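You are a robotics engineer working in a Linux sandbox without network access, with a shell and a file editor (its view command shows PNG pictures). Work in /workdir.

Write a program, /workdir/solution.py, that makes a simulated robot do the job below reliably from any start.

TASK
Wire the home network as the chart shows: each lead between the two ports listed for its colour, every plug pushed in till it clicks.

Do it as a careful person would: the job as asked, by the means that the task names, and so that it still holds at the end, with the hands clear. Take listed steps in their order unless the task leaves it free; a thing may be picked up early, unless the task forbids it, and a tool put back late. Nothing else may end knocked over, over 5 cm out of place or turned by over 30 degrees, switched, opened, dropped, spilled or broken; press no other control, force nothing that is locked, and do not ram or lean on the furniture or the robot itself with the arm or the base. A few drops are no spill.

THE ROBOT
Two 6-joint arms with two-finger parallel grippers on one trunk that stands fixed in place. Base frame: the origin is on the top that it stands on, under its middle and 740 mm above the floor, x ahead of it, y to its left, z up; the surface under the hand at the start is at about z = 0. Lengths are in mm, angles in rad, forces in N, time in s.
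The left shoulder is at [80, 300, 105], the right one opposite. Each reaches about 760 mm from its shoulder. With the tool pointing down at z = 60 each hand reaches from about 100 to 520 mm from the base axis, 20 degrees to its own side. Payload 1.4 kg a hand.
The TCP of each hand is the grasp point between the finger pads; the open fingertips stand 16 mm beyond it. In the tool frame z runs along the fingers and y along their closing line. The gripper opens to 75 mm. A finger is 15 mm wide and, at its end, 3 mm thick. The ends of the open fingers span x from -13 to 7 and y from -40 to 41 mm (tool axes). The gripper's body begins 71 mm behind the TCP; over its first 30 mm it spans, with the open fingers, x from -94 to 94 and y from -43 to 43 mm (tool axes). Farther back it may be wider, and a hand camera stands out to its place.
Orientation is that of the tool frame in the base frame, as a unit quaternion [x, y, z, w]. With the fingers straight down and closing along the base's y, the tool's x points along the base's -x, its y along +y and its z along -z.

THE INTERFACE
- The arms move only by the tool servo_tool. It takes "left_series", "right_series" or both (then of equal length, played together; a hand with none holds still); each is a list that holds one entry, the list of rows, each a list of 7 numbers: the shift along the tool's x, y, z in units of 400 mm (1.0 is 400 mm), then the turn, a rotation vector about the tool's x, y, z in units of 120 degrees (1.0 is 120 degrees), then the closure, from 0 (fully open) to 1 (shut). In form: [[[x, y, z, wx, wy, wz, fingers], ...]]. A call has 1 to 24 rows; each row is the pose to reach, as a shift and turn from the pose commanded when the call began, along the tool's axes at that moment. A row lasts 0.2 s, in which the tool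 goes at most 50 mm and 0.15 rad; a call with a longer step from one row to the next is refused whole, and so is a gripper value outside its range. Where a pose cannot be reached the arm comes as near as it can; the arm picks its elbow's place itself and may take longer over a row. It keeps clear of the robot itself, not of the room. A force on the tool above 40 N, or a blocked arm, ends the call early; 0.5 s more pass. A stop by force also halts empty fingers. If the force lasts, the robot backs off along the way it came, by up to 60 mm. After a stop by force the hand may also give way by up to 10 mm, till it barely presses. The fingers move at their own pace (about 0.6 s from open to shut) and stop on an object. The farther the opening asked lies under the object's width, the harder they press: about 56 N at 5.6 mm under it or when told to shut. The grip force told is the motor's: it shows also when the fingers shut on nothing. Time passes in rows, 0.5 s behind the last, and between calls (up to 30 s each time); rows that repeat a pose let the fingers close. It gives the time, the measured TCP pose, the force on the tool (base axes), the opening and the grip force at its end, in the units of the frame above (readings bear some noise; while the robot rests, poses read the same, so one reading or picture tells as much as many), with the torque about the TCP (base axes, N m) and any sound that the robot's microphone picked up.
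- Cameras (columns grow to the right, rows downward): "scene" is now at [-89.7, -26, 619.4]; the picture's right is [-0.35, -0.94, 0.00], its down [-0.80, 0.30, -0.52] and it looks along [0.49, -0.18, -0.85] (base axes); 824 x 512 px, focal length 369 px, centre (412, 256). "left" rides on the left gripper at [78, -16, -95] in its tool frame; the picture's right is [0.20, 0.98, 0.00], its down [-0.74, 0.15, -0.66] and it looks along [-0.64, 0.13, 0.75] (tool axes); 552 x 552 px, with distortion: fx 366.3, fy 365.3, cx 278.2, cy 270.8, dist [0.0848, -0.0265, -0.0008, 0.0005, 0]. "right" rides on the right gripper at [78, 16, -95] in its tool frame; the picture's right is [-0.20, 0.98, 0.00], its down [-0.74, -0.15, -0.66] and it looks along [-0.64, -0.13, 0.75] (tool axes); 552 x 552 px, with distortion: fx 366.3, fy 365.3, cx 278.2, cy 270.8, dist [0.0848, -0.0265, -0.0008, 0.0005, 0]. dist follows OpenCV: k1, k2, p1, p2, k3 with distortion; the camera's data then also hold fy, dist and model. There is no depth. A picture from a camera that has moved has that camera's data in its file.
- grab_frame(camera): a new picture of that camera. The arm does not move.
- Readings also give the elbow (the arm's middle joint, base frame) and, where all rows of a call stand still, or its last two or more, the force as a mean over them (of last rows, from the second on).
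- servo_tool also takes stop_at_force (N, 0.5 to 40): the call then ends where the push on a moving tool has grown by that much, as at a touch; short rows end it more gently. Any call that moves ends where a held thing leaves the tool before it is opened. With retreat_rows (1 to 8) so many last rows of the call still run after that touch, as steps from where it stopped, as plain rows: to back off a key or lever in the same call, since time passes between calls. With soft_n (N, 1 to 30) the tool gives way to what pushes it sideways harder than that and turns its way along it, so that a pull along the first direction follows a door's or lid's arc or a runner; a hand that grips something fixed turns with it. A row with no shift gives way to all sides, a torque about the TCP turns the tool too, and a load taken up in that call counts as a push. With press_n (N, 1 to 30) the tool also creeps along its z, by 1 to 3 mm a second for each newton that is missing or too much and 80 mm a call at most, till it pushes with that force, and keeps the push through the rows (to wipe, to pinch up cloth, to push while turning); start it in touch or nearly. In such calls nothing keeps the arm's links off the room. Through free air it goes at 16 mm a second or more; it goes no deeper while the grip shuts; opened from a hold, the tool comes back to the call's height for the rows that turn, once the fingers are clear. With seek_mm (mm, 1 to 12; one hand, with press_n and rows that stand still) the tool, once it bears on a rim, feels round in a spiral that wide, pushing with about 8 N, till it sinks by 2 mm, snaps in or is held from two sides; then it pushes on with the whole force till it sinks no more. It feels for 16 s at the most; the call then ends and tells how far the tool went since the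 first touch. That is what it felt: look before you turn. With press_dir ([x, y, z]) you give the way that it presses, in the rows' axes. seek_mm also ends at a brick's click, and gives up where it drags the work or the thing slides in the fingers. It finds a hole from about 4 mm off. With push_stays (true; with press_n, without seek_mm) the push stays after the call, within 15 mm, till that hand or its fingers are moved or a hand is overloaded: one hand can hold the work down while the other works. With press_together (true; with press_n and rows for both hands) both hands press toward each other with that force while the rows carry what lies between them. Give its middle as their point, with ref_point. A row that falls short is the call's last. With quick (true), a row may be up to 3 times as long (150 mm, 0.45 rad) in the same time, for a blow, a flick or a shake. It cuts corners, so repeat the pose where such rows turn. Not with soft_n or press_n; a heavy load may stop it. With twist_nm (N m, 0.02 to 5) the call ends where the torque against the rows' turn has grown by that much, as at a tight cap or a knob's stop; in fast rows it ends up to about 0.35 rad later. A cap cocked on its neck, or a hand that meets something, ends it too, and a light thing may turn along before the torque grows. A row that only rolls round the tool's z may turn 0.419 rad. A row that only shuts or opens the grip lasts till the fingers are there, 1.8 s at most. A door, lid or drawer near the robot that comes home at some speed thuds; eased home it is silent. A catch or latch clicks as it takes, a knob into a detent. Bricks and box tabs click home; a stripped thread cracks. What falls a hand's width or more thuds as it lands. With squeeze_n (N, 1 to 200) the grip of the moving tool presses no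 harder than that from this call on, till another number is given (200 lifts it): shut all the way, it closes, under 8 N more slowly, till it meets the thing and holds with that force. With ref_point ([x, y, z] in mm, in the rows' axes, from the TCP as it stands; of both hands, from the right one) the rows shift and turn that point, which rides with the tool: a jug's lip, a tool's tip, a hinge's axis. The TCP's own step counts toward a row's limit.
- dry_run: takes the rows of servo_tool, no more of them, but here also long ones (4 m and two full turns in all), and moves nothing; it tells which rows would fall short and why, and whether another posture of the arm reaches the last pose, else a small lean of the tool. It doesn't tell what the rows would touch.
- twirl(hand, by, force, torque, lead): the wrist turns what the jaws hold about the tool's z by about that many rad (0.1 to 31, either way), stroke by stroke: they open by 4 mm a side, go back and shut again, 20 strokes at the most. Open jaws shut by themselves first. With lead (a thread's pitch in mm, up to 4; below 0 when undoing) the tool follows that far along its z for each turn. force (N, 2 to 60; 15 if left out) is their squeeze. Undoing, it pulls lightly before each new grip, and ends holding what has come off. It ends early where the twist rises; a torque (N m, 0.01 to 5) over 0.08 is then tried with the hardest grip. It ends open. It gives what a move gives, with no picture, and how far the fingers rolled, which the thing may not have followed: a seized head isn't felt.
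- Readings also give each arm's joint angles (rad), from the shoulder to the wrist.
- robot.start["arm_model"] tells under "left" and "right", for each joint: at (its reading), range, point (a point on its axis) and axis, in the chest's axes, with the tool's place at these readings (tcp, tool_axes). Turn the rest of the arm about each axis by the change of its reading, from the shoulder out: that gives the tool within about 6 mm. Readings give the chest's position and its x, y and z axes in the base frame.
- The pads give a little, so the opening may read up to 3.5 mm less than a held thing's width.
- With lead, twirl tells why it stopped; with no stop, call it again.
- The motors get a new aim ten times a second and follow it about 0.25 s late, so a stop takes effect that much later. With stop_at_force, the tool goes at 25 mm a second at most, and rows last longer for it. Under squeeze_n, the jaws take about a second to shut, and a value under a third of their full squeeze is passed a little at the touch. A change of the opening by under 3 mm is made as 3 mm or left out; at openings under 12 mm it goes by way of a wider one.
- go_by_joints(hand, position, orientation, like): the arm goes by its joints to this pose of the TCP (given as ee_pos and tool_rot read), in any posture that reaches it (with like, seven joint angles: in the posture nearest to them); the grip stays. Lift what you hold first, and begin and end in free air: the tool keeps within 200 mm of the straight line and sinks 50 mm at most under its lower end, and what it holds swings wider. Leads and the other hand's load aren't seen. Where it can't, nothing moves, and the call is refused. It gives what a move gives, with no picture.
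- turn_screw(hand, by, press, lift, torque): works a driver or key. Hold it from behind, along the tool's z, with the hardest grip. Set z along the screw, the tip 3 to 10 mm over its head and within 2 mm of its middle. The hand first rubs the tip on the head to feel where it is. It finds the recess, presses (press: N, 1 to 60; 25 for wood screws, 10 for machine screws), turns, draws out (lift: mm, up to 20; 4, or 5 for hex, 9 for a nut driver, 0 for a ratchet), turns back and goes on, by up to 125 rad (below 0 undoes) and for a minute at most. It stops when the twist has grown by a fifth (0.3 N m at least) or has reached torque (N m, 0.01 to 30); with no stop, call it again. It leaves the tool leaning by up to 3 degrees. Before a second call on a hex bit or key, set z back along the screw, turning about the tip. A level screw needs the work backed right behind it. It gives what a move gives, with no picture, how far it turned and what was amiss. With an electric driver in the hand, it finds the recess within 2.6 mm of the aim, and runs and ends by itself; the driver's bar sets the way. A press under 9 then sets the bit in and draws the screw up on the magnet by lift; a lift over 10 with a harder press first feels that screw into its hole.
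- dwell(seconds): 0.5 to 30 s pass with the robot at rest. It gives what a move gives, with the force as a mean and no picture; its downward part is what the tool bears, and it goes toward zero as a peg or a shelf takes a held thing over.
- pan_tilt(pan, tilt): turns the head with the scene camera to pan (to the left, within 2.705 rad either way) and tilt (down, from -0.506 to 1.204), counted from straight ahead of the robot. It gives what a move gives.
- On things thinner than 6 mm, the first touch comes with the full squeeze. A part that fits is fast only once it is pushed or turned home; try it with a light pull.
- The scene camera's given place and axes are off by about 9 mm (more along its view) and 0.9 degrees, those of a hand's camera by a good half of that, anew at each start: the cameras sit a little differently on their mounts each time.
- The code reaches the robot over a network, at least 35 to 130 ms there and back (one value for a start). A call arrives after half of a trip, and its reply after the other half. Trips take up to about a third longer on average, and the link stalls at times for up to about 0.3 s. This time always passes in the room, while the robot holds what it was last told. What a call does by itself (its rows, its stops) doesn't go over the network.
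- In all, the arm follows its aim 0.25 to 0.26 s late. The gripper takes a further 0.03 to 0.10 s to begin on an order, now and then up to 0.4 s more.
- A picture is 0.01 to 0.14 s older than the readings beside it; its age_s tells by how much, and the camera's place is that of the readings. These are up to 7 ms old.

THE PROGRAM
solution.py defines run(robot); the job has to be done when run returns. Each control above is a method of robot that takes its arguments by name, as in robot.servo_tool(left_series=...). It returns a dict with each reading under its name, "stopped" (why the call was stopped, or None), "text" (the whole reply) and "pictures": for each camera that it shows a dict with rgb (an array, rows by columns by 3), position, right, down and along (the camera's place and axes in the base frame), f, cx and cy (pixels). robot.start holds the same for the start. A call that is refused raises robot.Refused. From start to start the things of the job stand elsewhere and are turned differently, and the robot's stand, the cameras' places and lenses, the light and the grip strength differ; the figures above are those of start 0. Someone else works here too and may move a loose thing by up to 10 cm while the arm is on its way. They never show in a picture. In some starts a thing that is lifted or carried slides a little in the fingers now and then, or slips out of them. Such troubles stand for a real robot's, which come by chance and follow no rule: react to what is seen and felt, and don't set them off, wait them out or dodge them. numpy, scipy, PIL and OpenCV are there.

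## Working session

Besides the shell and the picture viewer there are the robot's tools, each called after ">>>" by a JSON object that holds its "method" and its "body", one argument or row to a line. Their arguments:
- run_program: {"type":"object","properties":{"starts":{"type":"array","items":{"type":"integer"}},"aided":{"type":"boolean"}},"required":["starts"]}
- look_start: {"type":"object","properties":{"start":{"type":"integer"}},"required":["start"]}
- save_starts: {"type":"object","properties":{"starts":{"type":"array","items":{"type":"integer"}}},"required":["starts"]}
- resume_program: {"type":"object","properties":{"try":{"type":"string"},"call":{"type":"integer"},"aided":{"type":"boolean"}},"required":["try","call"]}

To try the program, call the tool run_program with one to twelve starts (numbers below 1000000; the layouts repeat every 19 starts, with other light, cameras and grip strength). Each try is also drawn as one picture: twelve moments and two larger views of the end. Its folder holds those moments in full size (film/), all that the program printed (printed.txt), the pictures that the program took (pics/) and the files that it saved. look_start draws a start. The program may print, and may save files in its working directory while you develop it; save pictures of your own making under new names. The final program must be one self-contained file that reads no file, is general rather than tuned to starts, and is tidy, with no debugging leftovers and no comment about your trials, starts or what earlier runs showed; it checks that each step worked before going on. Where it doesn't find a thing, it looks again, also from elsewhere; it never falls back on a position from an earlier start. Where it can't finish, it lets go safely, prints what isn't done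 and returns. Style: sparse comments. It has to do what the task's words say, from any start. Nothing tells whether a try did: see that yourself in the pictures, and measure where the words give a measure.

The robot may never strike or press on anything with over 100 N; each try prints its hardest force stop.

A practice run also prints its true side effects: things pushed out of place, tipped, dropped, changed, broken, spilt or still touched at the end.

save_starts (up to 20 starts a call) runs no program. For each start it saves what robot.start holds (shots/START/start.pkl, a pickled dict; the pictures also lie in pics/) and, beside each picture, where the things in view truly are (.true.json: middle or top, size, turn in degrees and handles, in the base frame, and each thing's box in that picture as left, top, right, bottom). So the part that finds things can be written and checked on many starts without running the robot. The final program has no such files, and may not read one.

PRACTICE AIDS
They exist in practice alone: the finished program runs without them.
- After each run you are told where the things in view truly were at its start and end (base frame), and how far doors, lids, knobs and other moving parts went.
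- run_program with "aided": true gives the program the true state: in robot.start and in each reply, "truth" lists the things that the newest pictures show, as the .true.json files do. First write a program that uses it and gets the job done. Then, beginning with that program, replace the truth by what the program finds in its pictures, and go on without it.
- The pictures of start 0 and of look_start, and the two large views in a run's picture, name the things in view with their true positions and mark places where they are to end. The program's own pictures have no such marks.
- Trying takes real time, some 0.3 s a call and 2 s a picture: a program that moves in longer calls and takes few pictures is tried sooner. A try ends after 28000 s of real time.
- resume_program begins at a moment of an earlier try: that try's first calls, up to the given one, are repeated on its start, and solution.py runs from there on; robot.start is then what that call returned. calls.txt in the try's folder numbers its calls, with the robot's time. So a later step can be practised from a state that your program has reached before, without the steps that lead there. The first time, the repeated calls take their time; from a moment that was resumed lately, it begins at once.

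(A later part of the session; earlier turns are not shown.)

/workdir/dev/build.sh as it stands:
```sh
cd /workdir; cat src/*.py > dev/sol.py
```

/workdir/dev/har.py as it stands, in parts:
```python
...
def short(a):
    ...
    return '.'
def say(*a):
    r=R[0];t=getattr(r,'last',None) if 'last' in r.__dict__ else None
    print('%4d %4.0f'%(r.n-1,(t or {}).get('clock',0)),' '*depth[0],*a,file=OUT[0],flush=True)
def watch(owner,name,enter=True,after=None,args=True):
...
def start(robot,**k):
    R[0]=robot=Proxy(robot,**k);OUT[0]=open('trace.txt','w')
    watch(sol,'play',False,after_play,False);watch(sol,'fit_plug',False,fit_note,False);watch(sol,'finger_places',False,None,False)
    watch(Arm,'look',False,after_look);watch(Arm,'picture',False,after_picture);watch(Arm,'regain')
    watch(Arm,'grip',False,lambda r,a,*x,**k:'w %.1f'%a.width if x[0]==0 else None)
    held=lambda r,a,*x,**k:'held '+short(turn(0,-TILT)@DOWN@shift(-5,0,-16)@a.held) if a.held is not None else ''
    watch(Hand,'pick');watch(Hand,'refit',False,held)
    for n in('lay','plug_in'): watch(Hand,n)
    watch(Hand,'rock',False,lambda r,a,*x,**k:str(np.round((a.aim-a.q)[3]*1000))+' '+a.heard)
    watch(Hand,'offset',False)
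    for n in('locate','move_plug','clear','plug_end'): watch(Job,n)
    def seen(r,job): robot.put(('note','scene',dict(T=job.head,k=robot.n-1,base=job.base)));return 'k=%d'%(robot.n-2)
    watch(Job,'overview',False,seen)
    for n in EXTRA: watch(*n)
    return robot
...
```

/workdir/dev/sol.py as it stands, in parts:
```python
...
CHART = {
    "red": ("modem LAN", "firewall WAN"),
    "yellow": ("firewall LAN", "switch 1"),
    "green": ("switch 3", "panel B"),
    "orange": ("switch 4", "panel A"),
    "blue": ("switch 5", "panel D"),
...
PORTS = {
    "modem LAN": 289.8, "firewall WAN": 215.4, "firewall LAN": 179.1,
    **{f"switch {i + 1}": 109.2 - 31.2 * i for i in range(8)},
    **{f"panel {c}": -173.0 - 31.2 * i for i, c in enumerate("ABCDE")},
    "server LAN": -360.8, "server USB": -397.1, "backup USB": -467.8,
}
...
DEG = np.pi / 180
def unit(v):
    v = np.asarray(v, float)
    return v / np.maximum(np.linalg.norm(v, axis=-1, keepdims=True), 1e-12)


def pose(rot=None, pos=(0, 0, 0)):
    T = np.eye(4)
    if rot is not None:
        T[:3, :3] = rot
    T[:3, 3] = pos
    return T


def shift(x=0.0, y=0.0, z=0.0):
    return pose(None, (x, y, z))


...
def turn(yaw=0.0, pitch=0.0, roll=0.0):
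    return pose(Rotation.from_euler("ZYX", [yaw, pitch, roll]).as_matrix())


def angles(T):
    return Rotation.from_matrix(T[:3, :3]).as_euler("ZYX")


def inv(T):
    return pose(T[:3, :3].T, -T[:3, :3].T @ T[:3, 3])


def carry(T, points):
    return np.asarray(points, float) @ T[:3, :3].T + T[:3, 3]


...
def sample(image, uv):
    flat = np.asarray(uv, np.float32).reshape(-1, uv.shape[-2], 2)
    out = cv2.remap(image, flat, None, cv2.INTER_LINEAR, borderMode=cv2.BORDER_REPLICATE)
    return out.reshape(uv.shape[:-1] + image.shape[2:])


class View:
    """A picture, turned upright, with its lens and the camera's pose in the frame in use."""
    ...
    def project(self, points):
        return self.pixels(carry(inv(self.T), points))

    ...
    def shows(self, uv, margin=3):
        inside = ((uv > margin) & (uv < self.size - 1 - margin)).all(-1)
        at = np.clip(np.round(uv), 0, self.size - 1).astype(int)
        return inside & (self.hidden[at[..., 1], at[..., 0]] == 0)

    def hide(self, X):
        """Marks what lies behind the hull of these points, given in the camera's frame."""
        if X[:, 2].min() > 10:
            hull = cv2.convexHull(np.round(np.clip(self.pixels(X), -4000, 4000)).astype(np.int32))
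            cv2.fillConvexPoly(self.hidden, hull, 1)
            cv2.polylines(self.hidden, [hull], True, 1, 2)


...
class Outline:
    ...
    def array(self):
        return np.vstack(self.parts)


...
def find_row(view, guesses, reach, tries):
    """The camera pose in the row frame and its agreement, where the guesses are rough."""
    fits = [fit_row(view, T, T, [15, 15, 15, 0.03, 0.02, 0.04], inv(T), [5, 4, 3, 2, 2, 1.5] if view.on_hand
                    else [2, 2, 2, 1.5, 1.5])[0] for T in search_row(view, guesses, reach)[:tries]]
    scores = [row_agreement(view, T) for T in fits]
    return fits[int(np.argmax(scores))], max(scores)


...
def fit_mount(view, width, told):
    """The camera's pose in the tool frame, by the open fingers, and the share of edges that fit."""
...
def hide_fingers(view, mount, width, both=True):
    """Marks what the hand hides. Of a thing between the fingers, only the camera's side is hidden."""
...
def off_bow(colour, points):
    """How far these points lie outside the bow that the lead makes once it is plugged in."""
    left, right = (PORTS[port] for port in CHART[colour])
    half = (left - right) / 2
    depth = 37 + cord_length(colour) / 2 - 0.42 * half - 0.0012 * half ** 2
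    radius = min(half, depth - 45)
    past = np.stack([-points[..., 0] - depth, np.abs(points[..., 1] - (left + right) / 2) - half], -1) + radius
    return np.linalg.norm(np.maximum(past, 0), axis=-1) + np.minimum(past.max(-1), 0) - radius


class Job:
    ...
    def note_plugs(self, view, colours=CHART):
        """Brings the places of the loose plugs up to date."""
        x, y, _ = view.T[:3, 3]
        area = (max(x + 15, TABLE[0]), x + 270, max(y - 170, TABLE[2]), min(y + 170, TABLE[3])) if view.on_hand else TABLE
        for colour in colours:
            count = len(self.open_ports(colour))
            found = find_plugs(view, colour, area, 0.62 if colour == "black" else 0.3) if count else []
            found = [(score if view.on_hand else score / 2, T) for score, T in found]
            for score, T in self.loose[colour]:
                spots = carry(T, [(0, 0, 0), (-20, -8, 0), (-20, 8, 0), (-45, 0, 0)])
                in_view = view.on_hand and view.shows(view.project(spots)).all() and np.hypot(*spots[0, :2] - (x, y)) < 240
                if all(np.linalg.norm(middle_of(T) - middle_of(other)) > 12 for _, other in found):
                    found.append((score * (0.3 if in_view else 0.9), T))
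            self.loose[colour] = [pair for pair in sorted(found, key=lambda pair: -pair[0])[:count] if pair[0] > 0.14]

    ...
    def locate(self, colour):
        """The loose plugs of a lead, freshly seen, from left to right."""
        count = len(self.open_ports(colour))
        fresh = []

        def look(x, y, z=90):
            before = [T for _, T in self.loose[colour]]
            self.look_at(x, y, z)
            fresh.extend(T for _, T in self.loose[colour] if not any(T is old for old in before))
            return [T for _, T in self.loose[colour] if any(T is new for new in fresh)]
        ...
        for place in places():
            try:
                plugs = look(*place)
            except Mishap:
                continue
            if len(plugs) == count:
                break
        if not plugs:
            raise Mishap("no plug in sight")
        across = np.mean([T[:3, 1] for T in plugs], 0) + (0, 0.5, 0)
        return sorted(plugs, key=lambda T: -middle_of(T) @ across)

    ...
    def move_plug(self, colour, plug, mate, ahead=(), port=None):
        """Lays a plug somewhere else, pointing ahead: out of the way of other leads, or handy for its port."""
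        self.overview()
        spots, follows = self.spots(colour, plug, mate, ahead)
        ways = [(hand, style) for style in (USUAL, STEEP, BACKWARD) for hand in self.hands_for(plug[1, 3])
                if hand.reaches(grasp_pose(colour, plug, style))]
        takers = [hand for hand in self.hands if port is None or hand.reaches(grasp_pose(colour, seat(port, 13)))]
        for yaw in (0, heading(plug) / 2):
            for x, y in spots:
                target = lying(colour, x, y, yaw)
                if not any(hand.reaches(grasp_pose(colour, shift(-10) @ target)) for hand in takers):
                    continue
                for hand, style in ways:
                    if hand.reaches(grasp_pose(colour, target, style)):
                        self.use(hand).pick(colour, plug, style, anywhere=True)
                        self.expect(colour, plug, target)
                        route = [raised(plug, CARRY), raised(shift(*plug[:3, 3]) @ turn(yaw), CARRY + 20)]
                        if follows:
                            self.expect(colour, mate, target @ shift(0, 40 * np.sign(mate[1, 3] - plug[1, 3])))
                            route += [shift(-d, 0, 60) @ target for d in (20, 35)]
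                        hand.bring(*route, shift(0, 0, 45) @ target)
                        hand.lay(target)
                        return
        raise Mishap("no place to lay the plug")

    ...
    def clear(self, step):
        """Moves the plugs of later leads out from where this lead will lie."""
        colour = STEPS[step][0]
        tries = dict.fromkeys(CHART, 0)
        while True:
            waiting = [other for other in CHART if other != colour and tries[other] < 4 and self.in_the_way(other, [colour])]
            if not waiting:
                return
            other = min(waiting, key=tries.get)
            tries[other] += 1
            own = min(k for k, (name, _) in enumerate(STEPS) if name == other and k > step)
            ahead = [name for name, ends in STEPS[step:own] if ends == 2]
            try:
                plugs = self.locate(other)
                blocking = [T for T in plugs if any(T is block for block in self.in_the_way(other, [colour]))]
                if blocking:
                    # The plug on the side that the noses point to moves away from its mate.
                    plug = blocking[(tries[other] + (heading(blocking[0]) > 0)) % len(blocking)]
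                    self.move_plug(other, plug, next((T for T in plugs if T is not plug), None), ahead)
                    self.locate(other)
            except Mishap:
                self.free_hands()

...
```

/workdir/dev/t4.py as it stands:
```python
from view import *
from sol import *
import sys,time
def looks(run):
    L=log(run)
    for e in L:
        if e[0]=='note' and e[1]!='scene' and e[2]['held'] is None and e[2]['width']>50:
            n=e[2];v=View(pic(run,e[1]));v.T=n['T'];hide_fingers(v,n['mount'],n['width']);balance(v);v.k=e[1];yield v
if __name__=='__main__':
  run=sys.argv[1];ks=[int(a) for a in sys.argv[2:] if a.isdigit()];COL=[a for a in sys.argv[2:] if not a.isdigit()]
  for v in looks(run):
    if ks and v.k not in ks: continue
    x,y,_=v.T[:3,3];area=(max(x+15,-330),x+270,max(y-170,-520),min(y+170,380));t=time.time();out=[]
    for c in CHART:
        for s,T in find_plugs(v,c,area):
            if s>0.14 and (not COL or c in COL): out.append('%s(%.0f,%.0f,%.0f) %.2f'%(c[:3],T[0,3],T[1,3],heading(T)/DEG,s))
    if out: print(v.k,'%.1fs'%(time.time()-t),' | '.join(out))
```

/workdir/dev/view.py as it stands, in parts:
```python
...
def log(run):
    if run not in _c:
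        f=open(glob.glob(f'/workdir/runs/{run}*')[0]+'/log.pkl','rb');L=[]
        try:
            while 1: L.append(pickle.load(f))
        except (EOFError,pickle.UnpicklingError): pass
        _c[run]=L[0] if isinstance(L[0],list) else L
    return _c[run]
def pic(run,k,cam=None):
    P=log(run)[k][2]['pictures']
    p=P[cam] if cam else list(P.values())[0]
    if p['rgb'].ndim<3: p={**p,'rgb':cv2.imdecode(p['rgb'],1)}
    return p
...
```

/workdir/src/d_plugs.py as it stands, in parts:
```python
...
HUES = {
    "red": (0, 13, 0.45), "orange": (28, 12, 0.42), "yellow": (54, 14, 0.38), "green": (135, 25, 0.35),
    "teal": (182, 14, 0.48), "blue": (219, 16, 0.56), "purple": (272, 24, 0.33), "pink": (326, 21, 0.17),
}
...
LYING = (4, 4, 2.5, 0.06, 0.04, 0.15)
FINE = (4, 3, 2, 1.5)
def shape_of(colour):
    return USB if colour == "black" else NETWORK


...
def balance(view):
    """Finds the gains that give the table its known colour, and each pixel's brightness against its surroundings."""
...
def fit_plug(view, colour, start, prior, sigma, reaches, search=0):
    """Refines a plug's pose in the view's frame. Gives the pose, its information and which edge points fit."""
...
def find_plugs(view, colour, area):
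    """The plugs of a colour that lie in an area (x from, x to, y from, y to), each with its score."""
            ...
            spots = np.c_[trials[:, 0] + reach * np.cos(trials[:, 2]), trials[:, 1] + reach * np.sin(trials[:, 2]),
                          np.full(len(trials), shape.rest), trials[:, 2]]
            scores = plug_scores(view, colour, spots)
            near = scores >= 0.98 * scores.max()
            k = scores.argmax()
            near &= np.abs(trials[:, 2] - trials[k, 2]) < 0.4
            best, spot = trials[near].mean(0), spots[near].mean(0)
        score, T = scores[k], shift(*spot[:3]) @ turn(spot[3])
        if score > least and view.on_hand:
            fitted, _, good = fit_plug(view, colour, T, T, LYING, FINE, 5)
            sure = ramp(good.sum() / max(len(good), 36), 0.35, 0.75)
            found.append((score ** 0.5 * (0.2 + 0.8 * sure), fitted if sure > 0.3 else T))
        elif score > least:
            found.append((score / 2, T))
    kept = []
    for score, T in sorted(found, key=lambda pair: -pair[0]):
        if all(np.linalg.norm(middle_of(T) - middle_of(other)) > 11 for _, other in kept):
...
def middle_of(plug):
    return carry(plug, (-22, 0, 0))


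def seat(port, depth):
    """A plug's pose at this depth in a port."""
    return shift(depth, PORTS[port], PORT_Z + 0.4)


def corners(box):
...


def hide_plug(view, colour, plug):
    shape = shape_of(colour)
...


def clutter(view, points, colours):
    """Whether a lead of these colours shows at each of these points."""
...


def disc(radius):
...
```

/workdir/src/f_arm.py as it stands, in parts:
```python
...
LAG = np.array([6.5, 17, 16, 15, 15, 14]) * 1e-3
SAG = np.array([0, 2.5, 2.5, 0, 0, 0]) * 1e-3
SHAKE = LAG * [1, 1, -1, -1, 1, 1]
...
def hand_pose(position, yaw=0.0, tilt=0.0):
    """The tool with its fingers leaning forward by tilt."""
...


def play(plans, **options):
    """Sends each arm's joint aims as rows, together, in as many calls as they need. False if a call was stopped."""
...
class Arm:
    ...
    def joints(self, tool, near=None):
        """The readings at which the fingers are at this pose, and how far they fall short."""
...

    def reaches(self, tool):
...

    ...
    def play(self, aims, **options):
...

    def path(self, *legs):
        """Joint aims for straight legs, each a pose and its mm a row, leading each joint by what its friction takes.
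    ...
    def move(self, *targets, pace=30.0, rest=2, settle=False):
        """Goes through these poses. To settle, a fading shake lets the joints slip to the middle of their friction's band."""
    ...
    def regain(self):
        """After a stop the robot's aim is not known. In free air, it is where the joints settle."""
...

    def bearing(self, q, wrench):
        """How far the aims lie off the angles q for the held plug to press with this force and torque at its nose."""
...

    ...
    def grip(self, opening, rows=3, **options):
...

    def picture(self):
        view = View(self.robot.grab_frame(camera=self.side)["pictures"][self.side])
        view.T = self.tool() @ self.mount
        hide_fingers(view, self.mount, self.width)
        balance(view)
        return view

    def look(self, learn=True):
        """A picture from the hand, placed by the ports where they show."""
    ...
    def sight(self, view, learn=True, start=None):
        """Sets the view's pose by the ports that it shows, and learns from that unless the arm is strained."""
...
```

```bash
cd /workdir && cat > src/g_hand.py <<'E'


# ---------------------------------------------------------------- what a hand does with a plug

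TILT = 30 * DEG
CRUISE = 78.0
CORD = 5.5
# Holds, each the fingers' tilt and the hand's turn against the plug. The firm ones can push it home.
FIRM = [(TILT, a * DEG) for a in (0, 22, -22)]
LIGHT = [(8 * DEG, a * DEG) for a in (0, 25, -25, 180)]


class Mishap(Exception):
    """A step that did not work."""


class Cramped(Mishap):
    """The plug cannot be taken as it lies."""


def raised(T, z):
    return shift(0, 0, max(z - T[2, 3], 0)) @ T


def heading(plug):
    return np.arctan2(plug[1, 0], plug[0, 0])


def lying(colour, x, y, yaw=0.0):
    return shift(x, y, shape_of(colour).rest) @ turn(yaw)


def grasp_pose(colour, plug, hold=FIRM[0], along=0.0, aside=0.0):
    """The tool with its pads so far ahead of the rear of the plug's body, and down to its underside."""
    shape = shape_of(colour)
    pads = shift(*carry(plug, (shape.back + 7.5 + along, 0, 0))) @ turn(heading(plug) + hold[1])
    tilt = hold[0] + np.clip(plug[2, 0], -0.12, 0.07)
    return pads @ hand_pose((-5, aside, -shape.rest), 0, tilt) @ shift(-5, 0, -16)


def finger_room(view, colour, plug):
    """The distance to the nearest thing, on a half-millimetre grid round the plug from (-100, -40) on."""
    shape = shape_of(colour)
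    x, y = np.meshgrid(np.arange(-100, 20, 0.5), np.arange(-40, 40.1, 0.5), indexing="ij")
    points = carry(shift(*plug[:3, 3]) @ turn(heading(plug)), np.dstack([x, y, 0 * x + 3 - shape.rest]))
    half = np.where(x > shape.back, shape.body[1] / 2, np.where(x > -shape.length, 4.2, CORD / 2))
    own = (np.abs(y) < half) & (x < 0)
    hidden = view.hidden.copy()
    for box in (shape.nose_box, shape.body_box):
        view.hide(carry(inv(view.T) @ plug, corners(box + [[-0.5], [0.5]])))
    bright, white, black = (np.uint8(clutter(view, points, colours)) for colours in (HUES, ["white"], ["black"]))
    view.hidden = hidden
    # What is dark right beside a lead is its shadow.
    black &= 1 - cv2.dilate(bright | white | own, disc(11))
    taken = cv2.medianBlur(bright, 3) | cv2.morphologyEx(white | black, cv2.MORPH_OPEN, disc(2))
    return 0.5 * cv2.distanceTransform(np.uint8(~(own | (taken > 0) | (points[..., 0] > -3))), cv2.DIST_L2, 3)


def finger_places(view, colour, plug, hold, anywhere):
    """Where along the plug the fingers have room, their offset to its left, their opening and that room."""
    shape, room = shape_of(colour), finger_room(view, colour, plug)
    places = [(d, 0.1 * abs(d)) for d in (0, -2, 2, 4, 6)]
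    if anywhere:
        places += [(d, 1.0) for d in (9, 12, 15)] + [(d, 1.5) for d in (-26, -31, -36, -41)]
    span, across = np.meshgrid(np.arange(-11, 5.5) if hold in FIRM else np.arange(-7, 7.5), np.arange(-28, 28.1, 0.5))
    options = []
    for along, cost in places:
        spots = carry(shift(shape.back + 7.5 + along) @ turn(hold[1]), np.dstack([span, across, 0 * span]))
        free = sample(room, 2 * (spots[..., 1::-1] + (40, 100))).min(1) - 1.7
        merit = np.minimum(free, 5.5) - 0.12 * (np.abs(across[:, 0]) - (7 if along > -10 else 3))
        left, right = (np.where(side * across[:, 0] > 0, merit, -np.inf).argmax() for side in (1, -1))
        aside, opening = (across[left, 0] + across[right, 0]) / 2, across[left, 0] - across[right, 0] - 3.2
        options.append((min(merit[left], merit[right]) - cost, along, aside, opening, min(free[left], free[right])))
    return max(options)[1:]


class Hand(Arm):
    def go(self, *targets, **how):
        """A move through free air."""
        self.move(*targets, **how)
        self.check()
        if np.abs((self.aim - self.q) / LAG).max() > 5:
            self.regain()

    def check(self):
        if self.held is not None and self.width < 2:
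            self.held = None
            self.regain()
            raise Mishap("the plug slipped out")
        if self.stopped:
            self.regain()
            raise Mishap("the arm was stopped")

    def travel(self, target, height=CRUISE, **how):
        self.go(raised(self.tool(), height), raised(target, height), target, **how)

    def within_reach(self, x, y, z, yaw=0.0, tilt=14 * DEG):
        """The nearest pose to this one that the arm can take."""
        x = min(x, -45)
        for dx, dy in sorted(np.mgrid[-80:81:20, -100:101:20].reshape(2, -1).T.tolist(), key=np.linalg.norm):
            tool = hand_pose((x + dx, y + dy, z), yaw, tilt)
            if x + dx <= -45 and self.reaches(tool):
                return tool
        raise Mishap("out of reach")

    def withdraw(self):
        """Goes to its own side, out of the other hand's way."""
        x, y, _ = carry(self.base, (300, 345 if self.side == "left" else -345, 0))
        if np.linalg.norm(self.tool()[:3, 3] - (x, y, 150)) > 30:
            self.go(raised(self.tool(), CRUISE), hand_pose((x, y, 150), 0, 12 * DEG), pace=40, rest=0)

    def calibrate(self, poses):
        """Finds the camera's place on the hand and the arm's errors. Gives the pictures."""
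        shots = []
        for x, y, z, yaw, tilt in poses:
            self.go(self.within_reach(x, y, z, yaw * DEG, tilt * DEG), pace=40, rest=3)
            shots.append((self.picture(), self.q))
        brightest = View(self.robot.start["pictures"][self.side])
        brightest.rgb = np.max([brightest.rgb] + [view.rgb for view, _ in shots], 0)
        self.mount = fit_mount(brightest, self.width, self.told_mount)[0]
        for k, (view, self.q) in enumerate(shots):
            hide_fingers(view, self.mount, self.width)
            start, guess = None, self.tool() @ self.mount
            if k < 2:
                at = shift(*guess[:3, 3])
                start = find_row(view, [at @ turn(a * DEG, 0, b * DEG) @ shift(dx) @ inv(at) @ guess
                                        for a in (-4, 0, 4) for b in (-3, 0, 3) for dx in (-15, 0, 15)], (40, 30), 6)[0]
            view.placed = self.sight(view, True, start)
            balance(view)
        return [view for view, _ in shots]

    def close_look(self, learn=True, both=False):
        view = self.look(learn)
        hide_fingers(view, self.mount, self.width, both)
        view.tool = view.T @ inv(self.mount)
        return view

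    def pick(self, colour, plug, hold, anywhere=False):
        """Takes a plug up by the rear of its body or, if that will do, anywhere along it."""
        shape = shape_of(colour)
        self.opening = 32
        self.travel(shift(0, 0, 32) @ grasp_pose(colour, plug, hold), settle=True)
        view = self.close_look(both=True)
        plug, _, good = fit_plug(view, colour, plug, plug, LYING, (6,) + FINE, 18)
        if good.sum() < max(16, 0.4 * len(good)):
            raise Mishap("the plug is not there")
        along, aside, self.opening, room = finger_places(view, colour, plug, hold, anywhere)
        if room < (-0.3 if anywhere else 0.5):
            raise Cramped("no room for the fingers")
        plug = self.tool() @ inv(view.tool) @ plug
        grasp = grasp_pose(colour, plug, hold, along, aside)
        if room < 3.5 or abs((inv(grasp) @ self.tool())[1, 3]) > 3:
            self.go(shift(0, 0, 22) @ grasp, pace=8, settle=True)
        self.move(shift(0, 0, 18) @ grasp, shift(0, 0, -0.5) @ grasp, pace=6)
        guess = inv(self.tool()) @ plug
        on_body = along > -10
        if on_body:
            view = self.close_look(learn=False, both=True)
            guess = view.tool @ guess
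            guess = inv(view.tool) @ fit_plug(view, colour, guess, guess, (2, 2, 2, 0.03, 0.02, 0.04), (6,) + FINE, 10)[0]
        self.grip(0, 5)
        if not (shape.body[2] - 2.5 < self.width < shape.body[1] + 0.5 if on_body else 2.5 < self.width < 8.5):
            self.let_go()
            raise Mishap("the grip missed")
        # The jaws centre the plug and square it to themselves.
        pivot = shift(shape.back + 7.5 + along)
        guess = guess @ pivot
        axis, across = unit(guess[:3, 0] * (1, 0, 1)), np.array([0, np.sign(guess[1, 1]), 0])
        guess = pose(np.array([axis, across, np.cross(axis, across)]).T, guess[:3, 3] * (1, 0, 1))
        self.held, self.colour = guess @ inv(pivot), colour
        if on_body:
            self.refit(self.close_look(learn=False))
        self.go(shift(0, 0, 30) @ self.tool(), pace=12, rest=0)

    def holding(self, plug):
        """The tool's pose for the held plug to be here."""
        return plug @ inv(self.held)

    def bring(self, *places, pace=22):
        """Carries the held plug through these poses, leaving out those on the way that are out of reach."""
        tools = [self.holding(plug) for plug in places]
        self.go(*[tool for tool in tools[:-1] if self.reaches(tool)], tools[-1], pace=pace, rest=0)

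    def let_go(self, opening=26):
        self.held = None
        self.grip(opening, 3)
        self.move(raised(shift(0, 0, 25) @ self.tool(), CRUISE), pace=15, rest=0)
        if self.stopped:
            self.regain()

    def lay(self, plug):
        self.go(self.holding(shift(0, 0, 14) @ plug), self.holding(plug), pace=10)
        self.let_go(self.width + 10)

    def refit(self, view):
        """Finds the plug between the fingers anew, also where it has slid."""
        guess = view.tool @ self.held
        plug, _, good = fit_plug(view, self.colour, guess, guess, (0.6, 0.3, 0.6, 0.01, 0.02, 0.012), FINE)
        if good.mean() < 0.55:
            slid, _, better = fit_plug(view, self.colour, guess, guess, (3, 0.3, 3, 0.01, 0.1, 0.012), (6,) + FINE, 16)
            if better.sum() > 1.25 * good.sum() and better.mean() > 0.55:
                plug, good = slid, better
        self.held = inv(view.tool) @ plug
        return good.mean()

    def offset(self, port, learn=False):
        """Where the held plug's nose is seen to be, from the port's mouth."""
        view = self.close_look(learn)
        if learn:
            self.refit(view)
        return (inv(seat(port, 0)) @ view.tool @ self.held)[:3, 3]

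    def rock(self, port, force, depth, cycles=3):
        """Pushes the held plug on, rocking it from side to side, as hard as the wrist can at the most."""
        q = self.joints(self.holding(seat(port, depth)))[0]
        push, twisting = self.bearing(q, np.eye(6)[0]), self.bearing(q, 1100 * np.eye(6)[5])
        force = min(force, ((0.45 - np.abs(twisting)) / np.abs(push)).min())
        return self.play([q - SAG + force * push + way * twisting for way in (1, 1, -1, -1) * cycles + (0,)])

    def ease(self, port, depth):
        q = self.joints(self.holding(seat(port, depth)))[0]
        self.play([q - SAG + self.bearing(q, 2 * np.eye(6)[0]) + SHAKE * a for a in (1.5, -1.2, 0.9, 0)])

    def enter(self, port):
        """Sets the held plug's nose into the port."""
        self.go(self.holding(shift(0, 0, 25) @ seat(port, -18)), self.holding(seat(port, -10)), pace=15)
        self.offset(port, learn=True)
        lean, last = np.zeros(2), np.full(2, np.inf)
        for dither in [(0, 0), (0, 0), (0, 1.5), (0, -1.5), (1.5, 0), (-1.5, 0), (0, 3), (0, -3)]:
            back, ahead = (self.holding(seat(port, depth) @ shift(0, *lean + dither)) for depth in (-7, 3.5))
            aims, q = self.path((back, 4), (ahead, 2.5))
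            self.play(aims + [aims[-1] + self.bearing(q, np.array([f, 0, 0, 0, 0, 0])) for f in (0, 1.5, 3.5, 3.5)])
            self.check()
            seen = self.offset(port)
            depth, miss = seen[0], seen[1:]
            if depth > 1.2 or np.linalg.norm(miss) < 1.5 or np.linalg.norm(miss - last) < 0.4:
                self.rock(port, 12, 5, 2)
                deeper = self.offset(port)[0]
                if self.heard or deeper > max(depth + 1.5, 2) or deeper > 4:
                    return
            lean, last = np.clip(lean - 0.8 * (miss - dither), -5, 5), miss
        self.move(self.holding(seat(port, -15)), pace=6, rest=0)
        raise Mishap("the plug missed its port")

    def press(self, port, forces):
        """Pushes the plug on till it clicks."""
        home = shape_of(self.colour).nose[0]
        for force in forces:
            if self.heard or not self.rock(port, force, home - 2):
                break
        self.ease(port, home if self.heard else home - 4)

    def regrip(self, port, tilt):
        """Takes the half-seated plug anew with the hand lower behind it, which gives a harder push."""
        plug = seat(port, shape_of(self.colour).nose[0] - 4)
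        grasp = grasp_pose(self.colour, plug, (tilt, 0.0), -1)
        self.held = None
        self.grip(self.width + 11)
        self.go(shift(0, 0, 16) @ grasp, pace=10, settle=True)
        self.look()
        self.go(grasp, pace=5)
        self.grip(0, 5)
        self.held = inv(self.close_look(learn=False).tool) @ plug
        self.check()

    def plug_in(self, port):
        self.heard = ""
        self.enter(port)
        self.press(port, (18, 26, 26))
        for tilt in (44, 48):
            if not self.heard:
                self.regrip(port, tilt * DEG)
                self.press(port, (24, 29, 33, 33))
        clicked = bool(self.heard)
        self.let_go(self.width + 11)
        self.plugged[port] = self.colour
        if not clicked:
            raise Mishap("no click")
E
cat > src/h_task.py <<'E'


# ---------------------------------------------------------------- the job

LEFT, RIGHT = 0, 1
# The leads in their order, each with the end that goes first and how many of its ends are in after that step.
STEPS = [("purple", LEFT, 2), ("pink", LEFT, 2), ("teal", LEFT, 1), ("black", RIGHT, 2), ("teal", LEFT, 2),
         ("blue", RIGHT, 2), ("orange", RIGHT, 2), ("yellow", RIGHT, 2), ("red", LEFT, 2), ("green", RIGHT, 2)]
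FIRST_LOOKS = {
    "left": [(-110, 250, 90, 0, 10), (-150, 140, 110, -10, 0), (-120, 30, 90, 5, 20), (-60, 180, 70, 12, 28)],
    "right": [(-110, -260, 90, 0, 10), (-150, -130, 110, 10, 0), (-150, -400, 110, -5, 0), (-60, -330, 70, -12, 28)],
}
TABLE = (-330, 0, -520, 380)
CARRY = 85.0
SURE = 0.5


def cord_length(colour):
    return 270.0 if colour in ("red", "yellow", "black") else 350.0


def leg_length(colour):
    """From a nose to the bend in the middle of the lead."""
    return cord_length(colour) / 2 + 25


def off_bow(colour, points):
    """How far these points lie outside the bow that the lead makes once it is plugged in."""
    left, right = (PORTS[port] for port in CHART[colour])
    half = (left - right) / 2
    depth = 37 + cord_length(colour) / 2 - 0.42 * half - 0.0012 * half ** 2
    radius = min(half, depth - 45)
    past = np.stack([-points[..., 0] - depth, np.abs(points[..., 1] - (left + right) / 2) - half], -1) + radius
    return np.linalg.norm(np.maximum(past, 0), axis=-1) + np.minimum(past.max(-1), 0) - radius


class Sighting:
    def __init__(self, score, plug, fresh=False):
        self.score, self.plug, self.fresh = score, plug, fresh
        self.middle = middle_of(plug)


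class Job:
    def __init__(self, robot):
        self.robot, self.plugged, self.loose = robot, {}, {colour: [] for colour in CHART}
        self.staged = set()
        robot.pan_tilt(pan=0.0, tilt=0.95)
        view = View(robot.grab_frame(camera="scene")["pictures"]["scene"])
        guesses = [turn(a * DEG) @ shift(-x, -60) @ view.told for a in (-4, -2, 0, 2, 4) for x in range(370, 551, 20)]
        self.head = find_row(view, guesses, (160, 15), 12)[0]
        rough = self.head @ inv(view.told)
        self.base = shift(rough[0, 3] + rough[2, 3], rough[1, 3]) @ turn(angles(rough)[0])
        self.hands = [Hand(robot, side, self.base, self.plugged) for side in ("left", "right")]
        for hand in self.hands:
            for view in hand.calibrate(FIRST_LOOKS[hand.side]):
                self.note_plugs(view)
            hand.withdraw()

    def open_ports(self, colour):
        return [port for port in CHART[colour] if port not in self.plugged]

    def bows(self):
        return [colour for colour in CHART if not self.open_ports(colour)]

    def likely(self, colour):
        return [seen for seen in self.loose[colour] if seen.score > 0.22][:len(self.open_ports(colour))]

    def use(self, hand):
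        for other in self.hands:
            if other is not hand:
                other.withdraw()
        return hand

    def hands_for(self, y):
        return self.hands if y > self.base[1, 3] else self.hands[::-1]

    def note_plugs(self, view):
        """Brings the places of the loose plugs up to date."""
        x, y, _ = view.T[:3, 3]
        area = (max(x + 15, TABLE[0]), x + 270, max(y - 170, TABLE[2]), min(y + 170, TABLE[3])) if view.on_hand else TABLE
        for colour in CHART:
            if not self.open_ports(colour) or colour == "black" and not view.on_hand:
                continue
            found = [Sighting(score, plug, view.on_hand) for score, plug in find_plugs(view, colour, area)]
            for old in self.loose[colour]:
                spots = carry(old.plug, [(0, 0, 0), (-20, -8, 0), (-20, 8, 0), (-45, 0, 0)])
                same = [new for new in found if np.linalg.norm(new.middle - old.middle) < 12]
                if view.shows(view.project(spots)).all() and not same:
                    old.score *= 0.6 if not view.on_hand else 0.3 if np.hypot(*spots[0, :2] - (x, y)) < 240 else 0.9
                if not same or old.score > same[0].score and (old.fresh or not view.on_hand):
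                    found = [new for new in found if new not in same] + [old]
            self.loose[colour] = sorted((seen for seen in found if seen.score > 0.12), key=lambda seen: -seen.score)[:4]

    def overview(self):
        for hand in self.hands:
            hand.withdraw()
        self.scene = View(self.robot.grab_frame(camera="scene")["pictures"]["scene"])
        self.scene.T = self.head
        balance(self.scene)
        for port, colour in self.plugged.items():
            hide_plug(self.scene, colour, seat(port, shape_of(colour).nose[0]))
        self.note_plugs(self.scene)

    def look_at(self, x, y, z=90):
        hand = self.use(self.hands_for(y)[0])
        hand.opening = 70
        hand.travel(hand.within_reach(x - 35, y, z), pace=40, rest=3)
        view = hand.look()
        self.note_plugs(view)
        return view

    def places_to_look(self, colour):
        def unsure():
            return [seen.middle[:2] for seen in self.loose[colour] if not (seen.fresh and seen.score > SURE)][:2]

        middles = [seen.middle[:2] for seen in self.likely(colour)]
        if middles:
            yield np.mean(middles, 0)
        yield from unsure()
        self.overview()
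        yield from [(x - 20, y, 110) for x, y in unsure()]
        near = np.mean(middles, 0)[1] if middles else PORTS[self.open_ports(colour)[0]]
        for place in sorted([(x, y, 130) for x in (-90, -220) for y in range(-440, 321, 150)],
                            key=lambda place: abs(place[1] - near))[:4]:
            yield place
        yield from unsure()

    def locate(self, colour):
        """The loose plugs of a lead, freshly seen, from left to right."""
        count = len(self.open_ports(colour))
        for seen in self.loose[colour]:
            seen.score, seen.fresh = min(seen.score, 0.45), False
        for place in self.places_to_look(colour):
            try:
                self.look_at(*place)
            except Mishap:
                continue
            if sum(seen.fresh and seen.score > SURE for seen in self.loose[colour]) >= count:
                break
        plugs = [seen.plug for seen in self.likely(colour) if seen.fresh]
        if not plugs:
            raise Mishap("no plug in sight")
        across = np.mean([T[:3, 1] for T in plugs], 0) + (0, 0.5, 0)
        return sorted(plugs, key=lambda T: -middle_of(T) @ across)

    def expect(self, colour, *plugs):
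        """Notes where the loose plugs of a lead should now be."""
        self.loose[colour] = [Sighting(0.45, plug) for plug in plugs if plug is not None]

    def spots(self, colour, wanted, ahead, beside):
        """Places to lay a plug, the best first: near the wanted one, and clear of other leads and their bows."""
        x, y = np.meshgrid(np.arange(-340, 30, 2.0), np.arange(-560, 421, 2.0), indexing="ij")
        grid = np.dstack([x, y, 0 * x + 3])
        taken = np.float32(clutter(self.scene, grid, [c for c in HUES if c != colour]) | (x > -6))
        for other in CHART:
            if other != colour:
                for seen in self.likely(other):
                    taken += 2 * (np.linalg.norm(grid - seen.middle, axis=-1) < 16)
                if other in ahead or other in self.bows():
                    taken += 5 * (off_bow(other, grid) < 14)
        around = np.moveaxis(np.mgrid[-80:81:2, -80:81:2, 0:1][..., 0], 0, -1) @ turn(heading(wanted))[:3, :3]
        footprint = (np.abs(around[..., 0] + 22) < 25) & (np.abs(around[..., 1] - beside / 2) < 16 + abs(beside) / 2)
        cost = cv2.filter2D(taken, -1, np.float32(footprint)) * 2 + np.hypot(0.5 * (x - wanted[0, 3]), y - wanted[1, 3])
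        for port in set(CHART[colour]) & set(self.plugged):
            cost += 20 * np.maximum(np.hypot(x - 12, y - PORTS[port]) - (cord_length(colour) - 50), 0)
        cost[(x < -270) | (x > -20) | (y < -490) | (y > 340) | (x % 4 != 0) | (y % 8 != 0)] = np.inf
        return [lying(colour, x.flat[k], y.flat[k], heading(wanted)) for k in np.argsort(cost, axis=None)[:900]]

    def move_plug(self, colour, plug, mate, wanted, ahead=(), port=None, beside=0.0):
        """Lays a plug somewhere else. With beside, its mate is to follow and lie so far to its left."""
        self.overview()
        ways = [(hand, hold) for hold in FIRM + LIGHT for hand in self.hands_for(plug[1, 3])
                if hand.reaches(grasp_pose(colour, plug, hold))]
        takers = [hand for hand in self.hands if port is None or hand.reaches(grasp_pose(colour, seat(port, 13)))]
        for target in self.spots(colour, wanted, ahead, beside) if ways else []:
            if not any(hand.reaches(grasp_pose(colour, target, along=-8)) for hand in takers):
                continue
            for hand, hold in ways:
                if hand.reaches(grasp_pose(colour, target, (hold[0], np.pi * (hold[1] == np.pi)))):
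                    self.use(hand).pick(colour, plug, hold, anywhere=True)
                    self.expect(colour, target, target @ shift(0, beside) if beside else mate)
                    route = [raised(plug, CARRY)]
                    if beside:
                        route += [raised(shift(*plug[:3, 3]), CARRY + 20)] + [shift(-d, 0, 60) @ target for d in (20, 35)]
                    hand.bring(*route, shift(0, 0, 55) @ target)
                    hand.lay(target)
                    return
        raise Mishap("no place to lay the plug")

    def in_the_way(self, colour, other):
        return [seen.plug for seen in self.likely(colour) if off_bow(other, seen.middle) < 14]

    def clear(self, step):
        """Moves the plugs of later leads out from where this lead will lie."""
        colour = STEPS[step][0]
        tries = dict.fromkeys(CHART, 0)
        self.overview()
        while True:
            waiting = [other for other in CHART if other != colour and tries[other] < 4 and self.in_the_way(other, colour)]
            if not waiting:
                return
            other = min(waiting, key=tries.get)
            tries[other] += 1
            later = [name for name, _, ends in STEPS[step:] if ends == 2] + [other]
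            try:
                plugs = self.locate(other)
                blocking = [T for T in plugs if any(T is block for block in self.in_the_way(other, colour))]
                if blocking:
                    # The plug on the side that the noses point to moves away from its mate.
                    plug = blocking[(tries[other] + (heading(blocking[0]) > 0)) % len(blocking)]
                    self.park(other, plug, next((T for T in plugs if T is not plug), None), later[:later.index(other)])
                    self.locate(other)
            except Mishap:
                self.free_hands()

    def park(self, colour, plug, mate, ahead):
        if mate is None:
            return self.move_plug(colour, plug, mate, plug, ahead)
        side = np.sign(middle_of(mate)[1] - middle_of(plug)[1])
        if any(off_bow(other, middle_of(mate)) < 14 for other in ahead):
            return self.move_plug(colour, plug, mate, shift(*plug[:3, 3]), ahead, beside=40 * side)
        self.move_plug(colour, plug, mate, shift(*mate[:3, 3]) @ shift(0, -44 * side), ahead)

    def free_hands(self):
        for hand in self.hands:
            if hand.held is not None:
                here = hand.tool() @ hand.held
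                target = lying(hand.colour, min(here[0, 3], -60), here[1, 3], heading(here))
                self.loose[hand.colour].append(Sighting(0.45, target))
                hand.lay(target)

    def landing(self, colour, port, mate):
        """Where the mate comes to lie as the other plug goes to this port, and whether that is safe."""
        side, leg = 1 - 2 * (port == CHART[colour][LEFT]), leg_length(colour)
        bend = np.array([13 - leg, PORTS[port] + 20 * side, mate[2, 3]])
        way = middle_of(mate) - bend
        far = np.linalg.norm(way) + 22
        plug = shift(*bend) @ turn(np.arctan2(way[1], way[0])) @ shift(np.clip(far, leg, leg + 60))
        gap = min((off_bow(other, middle_of(plug)) for other in self.bows()), default=np.inf)
        return plug, gap > 10 + 2 * max(leg - 30 - far, 0) and side * way[1] > 40

    def plug_end(self, colour, first, failures):
        """Plugs in one end of a lead, or lays a plug where that can be done."""
        plugs, ports = self.locate(colour), self.open_ports(colour)
        end = (first + failures // 4) % len(ports)
        plug, port = plugs[min(end, len(plugs) - 1)], ports[end]
        mate = next((T for T in plugs if T is not plug), None)
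        side = 1 if port == CHART[colour][LEFT] else -1
        landing = None
        if mate is not None:
            landing, safe = self.landing(colour, port, mate)
            if not safe and colour not in self.staged:
                spot = np.array([min(mate[0, 3], -165) - 35, PORTS[port] - side * (leg_length(colour) + 45)])
                way = spot - carry(mate, (-leg_length(colour), 0, 0))[:2]
                self.move_plug(colour, mate, plug, lying(colour, *spot, np.arctan2(way[1], way[0])))
                self.staged.add(colour)
                return
        ways = [(hand, hold) for hold in FIRM for hand in self.hands_for((plug[1, 3] + 2 * PORTS[port]) / 3)
                if hand.reaches(grasp_pose(colour, plug, hold)) and hand.reaches(grasp_pose(colour, seat(port, 15)))]
        if ways and failures % 4 != 2:
            hand, hold = ways[0]
            try:
                self.use(hand).pick(colour, plug, hold)
                self.expect(colour, landing)
                route = [raised(plug, CARRY)]
                if mate is not None and abs(mate[1, 3] - plug[1, 3]) < 100:
                    route.append(shift(min(plug[0, 3], -30), plug[1, 3] + np.clip(PORTS[port] - plug[1, 3], -120, 120), CARRY))
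                hand.bring(*route, shift(-30, PORTS[port], 72))
                return hand.plug_in(port)
            except Cramped:
                pass
        if len(ports) == 1:
            wanted = lying(colour, -45, PORTS[port] + 15 * side, 35 * DEG * side)
        else:
            wanted = lying(colour, plug[0, 3], plug[1, 3] + 25 * side)
        self.move_plug(colour, plug, mate, wanted, port=port)

    def wire(self, colour, first, ends):
        failures = 0
        for _ in range(10):
            if 2 - len(self.open_ports(colour)) >= ends:
                return
            try:
                self.plug_end(colour, first, failures)
                failures += failures % 4 == 2
            except Mishap:
                failures += 1
                self.free_hands()

    def run(self):
        for step, (colour, first, ends) in enumerate(STEPS):
            if ends == 2:
                self.clear(step)
            self.wire(colour, first, ends)
        for hand in self.hands:
            hand.withdraw()


def run(robot):
    Job(robot).run()
E
python3 - <<'E'
p='/workdir/src/f_arm.py';s=open(p).read()
s=s.replace('''        view = View(self.robot.grab_frame(camera=self.side)["pictures"][self.side])
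''','''        reply = self.robot.grab_frame(camera=self.side)
        self.heard += str(reply.get("heard") or "")
        view = View(reply["pictures"][self.side])
''')
open(p,'w').write(s)
p='/workdir/src/d_plugs.py';s=open(p).read()
s=s.replace("        if score > least and view.on_hand:","        if T[0, 3] > 8:\n            continue\n        if score > least and view.on_hand:")
open(p,'w').write(s)
p='/workdir/dev/har.py';s=open(p).read()
s=s.replace("for n in('lay','plug_in')","for n in('lay','plug_in','regrip')")
s=s.replace("    watch(Job,'overview',False,seen)","    watch(Job,'overview',False,seen);watch(Job,'landing',False)")
s=s.replace("(t or {}).get('clock',0)","CLOCK(t)").replace("def say(","_t=[0]\ndef CLOCK(t):\n    _t[0]=(t or {}).get('clock',_t[0]);return _t[0]\ndef say(")
open(p,'w').write(s)
E
sh dev/build.sh; cd dev; python3 - <<'E'
from har import *
from view import *
import time
# offline smoke test of the planners on a logged state
from t4 import looks
v=[v for v in looks('028_start0') if v.k==76][0]
P=find_plugs(v,'pink',(-250,0,-400,-100))
for s,T in P:
    for hold in FIRM+LIGHT[3:]: print(short(T),short(finger_places(v,'pink',T,hold,False)),short(grasp_pose('pink',T,hold)))
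class J(Job):
    def __init__(s): s.plugged={};s.loose={c:[] for c in CHART};s.staged=set()
j=J();L=log('028_start0');n=[e[2] for e in L if e[0]=='note' and e[1]=='scene'][0]
j.scene=View(pic('028_start0',21));j.scene.T=n['T'];balance(j.scene);t=time.time();j.note_plugs(j.scene);print(time.time()-t)
for c in CHART: print(c,[(round(s.score,2),short(s.plug)) for s in j.loose[c]])
t=time.time();print([short(T) for T in j.spots('green',shift(-26,-66),['purple','pink','teal','blue','orange'],-40)[:3]],time.time()-t)
print(short(j.landing('purple','switch 7',lying('purple',-43,-215))))
j.plugged.update({p:c for c in('pink','purple','blue','orange') for p in CHART[c]})
print(short(j.landing('green','panel B',lying('purple',-195,-100))),short(j.landing('green','panel B',lying('purple',-230,41,0.7))))
E
```

```text
<-144.1 -263.4 2.4 | 14 -1 -5> (0,0.00,24.80,5.46) <-181.1 -272.6 12.2 | -166 31 -180>
<-144.1 -263.4 2.4 | 14 -1 -5> (0,-0.25,31.30,5.60) <-179.6 -275.7 12.2 | -144 31 180>
<-144.1 -263.4 2.4 | 14 -1 -5> (0,0.25,31.30,5.60) <-181.2 -269.1 12.2 | 172 31 180>
<-144.1 -263.4 2.4 | 14 -1 -5> (0,0.00,24.80,5.46) <-169.9 -269.8 12.5 | 14 9 180>
<-155.8 -224.5 4.2 | 14 -2 -1> (-2,-0.25,24.30,4.98) <-192.9 -233.7 13.6 | -166 32 -180>
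<-155.8 -224.5 4.2 | 14 -2 -1> (0,-1.25,29.30,3.76) <-191.4 -236.9 13.6 | -144 32 -180>
<-155.8 -224.5 4.2 | 14 -2 -1> (0,-1.50,27.80,2.70) <-193.0 -230.3 13.6 | 172 32 -180>
<-155.8 -224.5 4.2 | 14 -2 -1> (0,0.50,23.80,4.51) <-181.3 -230.8 13.9 | 14 10 180>
0.7917132377624512
red [(np.float32(0.48), '<-33.7 140.7 6.0 | 3 0 0>'), (np.float32(0.47), '<-36.2 181.8 6.0 | 3 0 0>')]
yellow [(np.float32(0.48), '<-40.5 276.4 6.0 | 9 0 0>'), (np.float32(0.45), '<-45.9 317.3 6.0 | 11 0 0>')]
green [(np.float32(0.5), '<-9.5 -103.2 6.0 | 23 0 0>'), (np.float32(0.5), '<-26.3 -66.3 6.0 | 25 0 0>')]
orange [(np.float32(0.48), '<-71.7 49.4 6.0 | -2 0 0>'), (np.float32(0.47), '<-70.1 89.3 6.0 | -2 0 0>'), (np.float32(0.13), '<-135.0 46.2 6.0 | -172 0 0>')]
blue [(np.float32(0.5), '<-77.2 10.6 6.0 | -8 0 0>'), (np.float32(0.5), '<-82.9 -29.8 6.0 | -8 0 0>')]
pink [(np.float32(0.48), '<-153.4 -225.7 6.0 | 14 0 0>'), (np.float32(0.44), '<-142.7 -265.3 6.0 | 12 0 0>')]
purple [(np.float32(0.5), '<-44.0 -175.6 6.0 | 1 0 0>'), (np.float32(0.5), '<-43.6 -216.0 6.0 | 0 0 0>'), (np.float32(0.27), '<-152.7 -225.2 6.0 | -12 0 0>')]
teal [(np.float32(0.49), '<-123.0 -468.6 6.0 | -6 0 0>'), (np.float32(0.48), '<-121.8 -428.5 6.0 | -5 0 0>')]
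black []
['<-180.0 -64.0 6.0 | 0 0 0>', '<-180.0 -56.0 6.0 | 0 0 0>', '<-184.0 -64.0 6.0 | 0 0 0>'] 0.09767818450927734
(<-42.7 -236.4 6.0 | -44 0 0>,True)
(<-254.1 4.2 6.0 | 110 0 0>,False) (<-252.8 48.0 6.0 | 106 0 0>,True)
```

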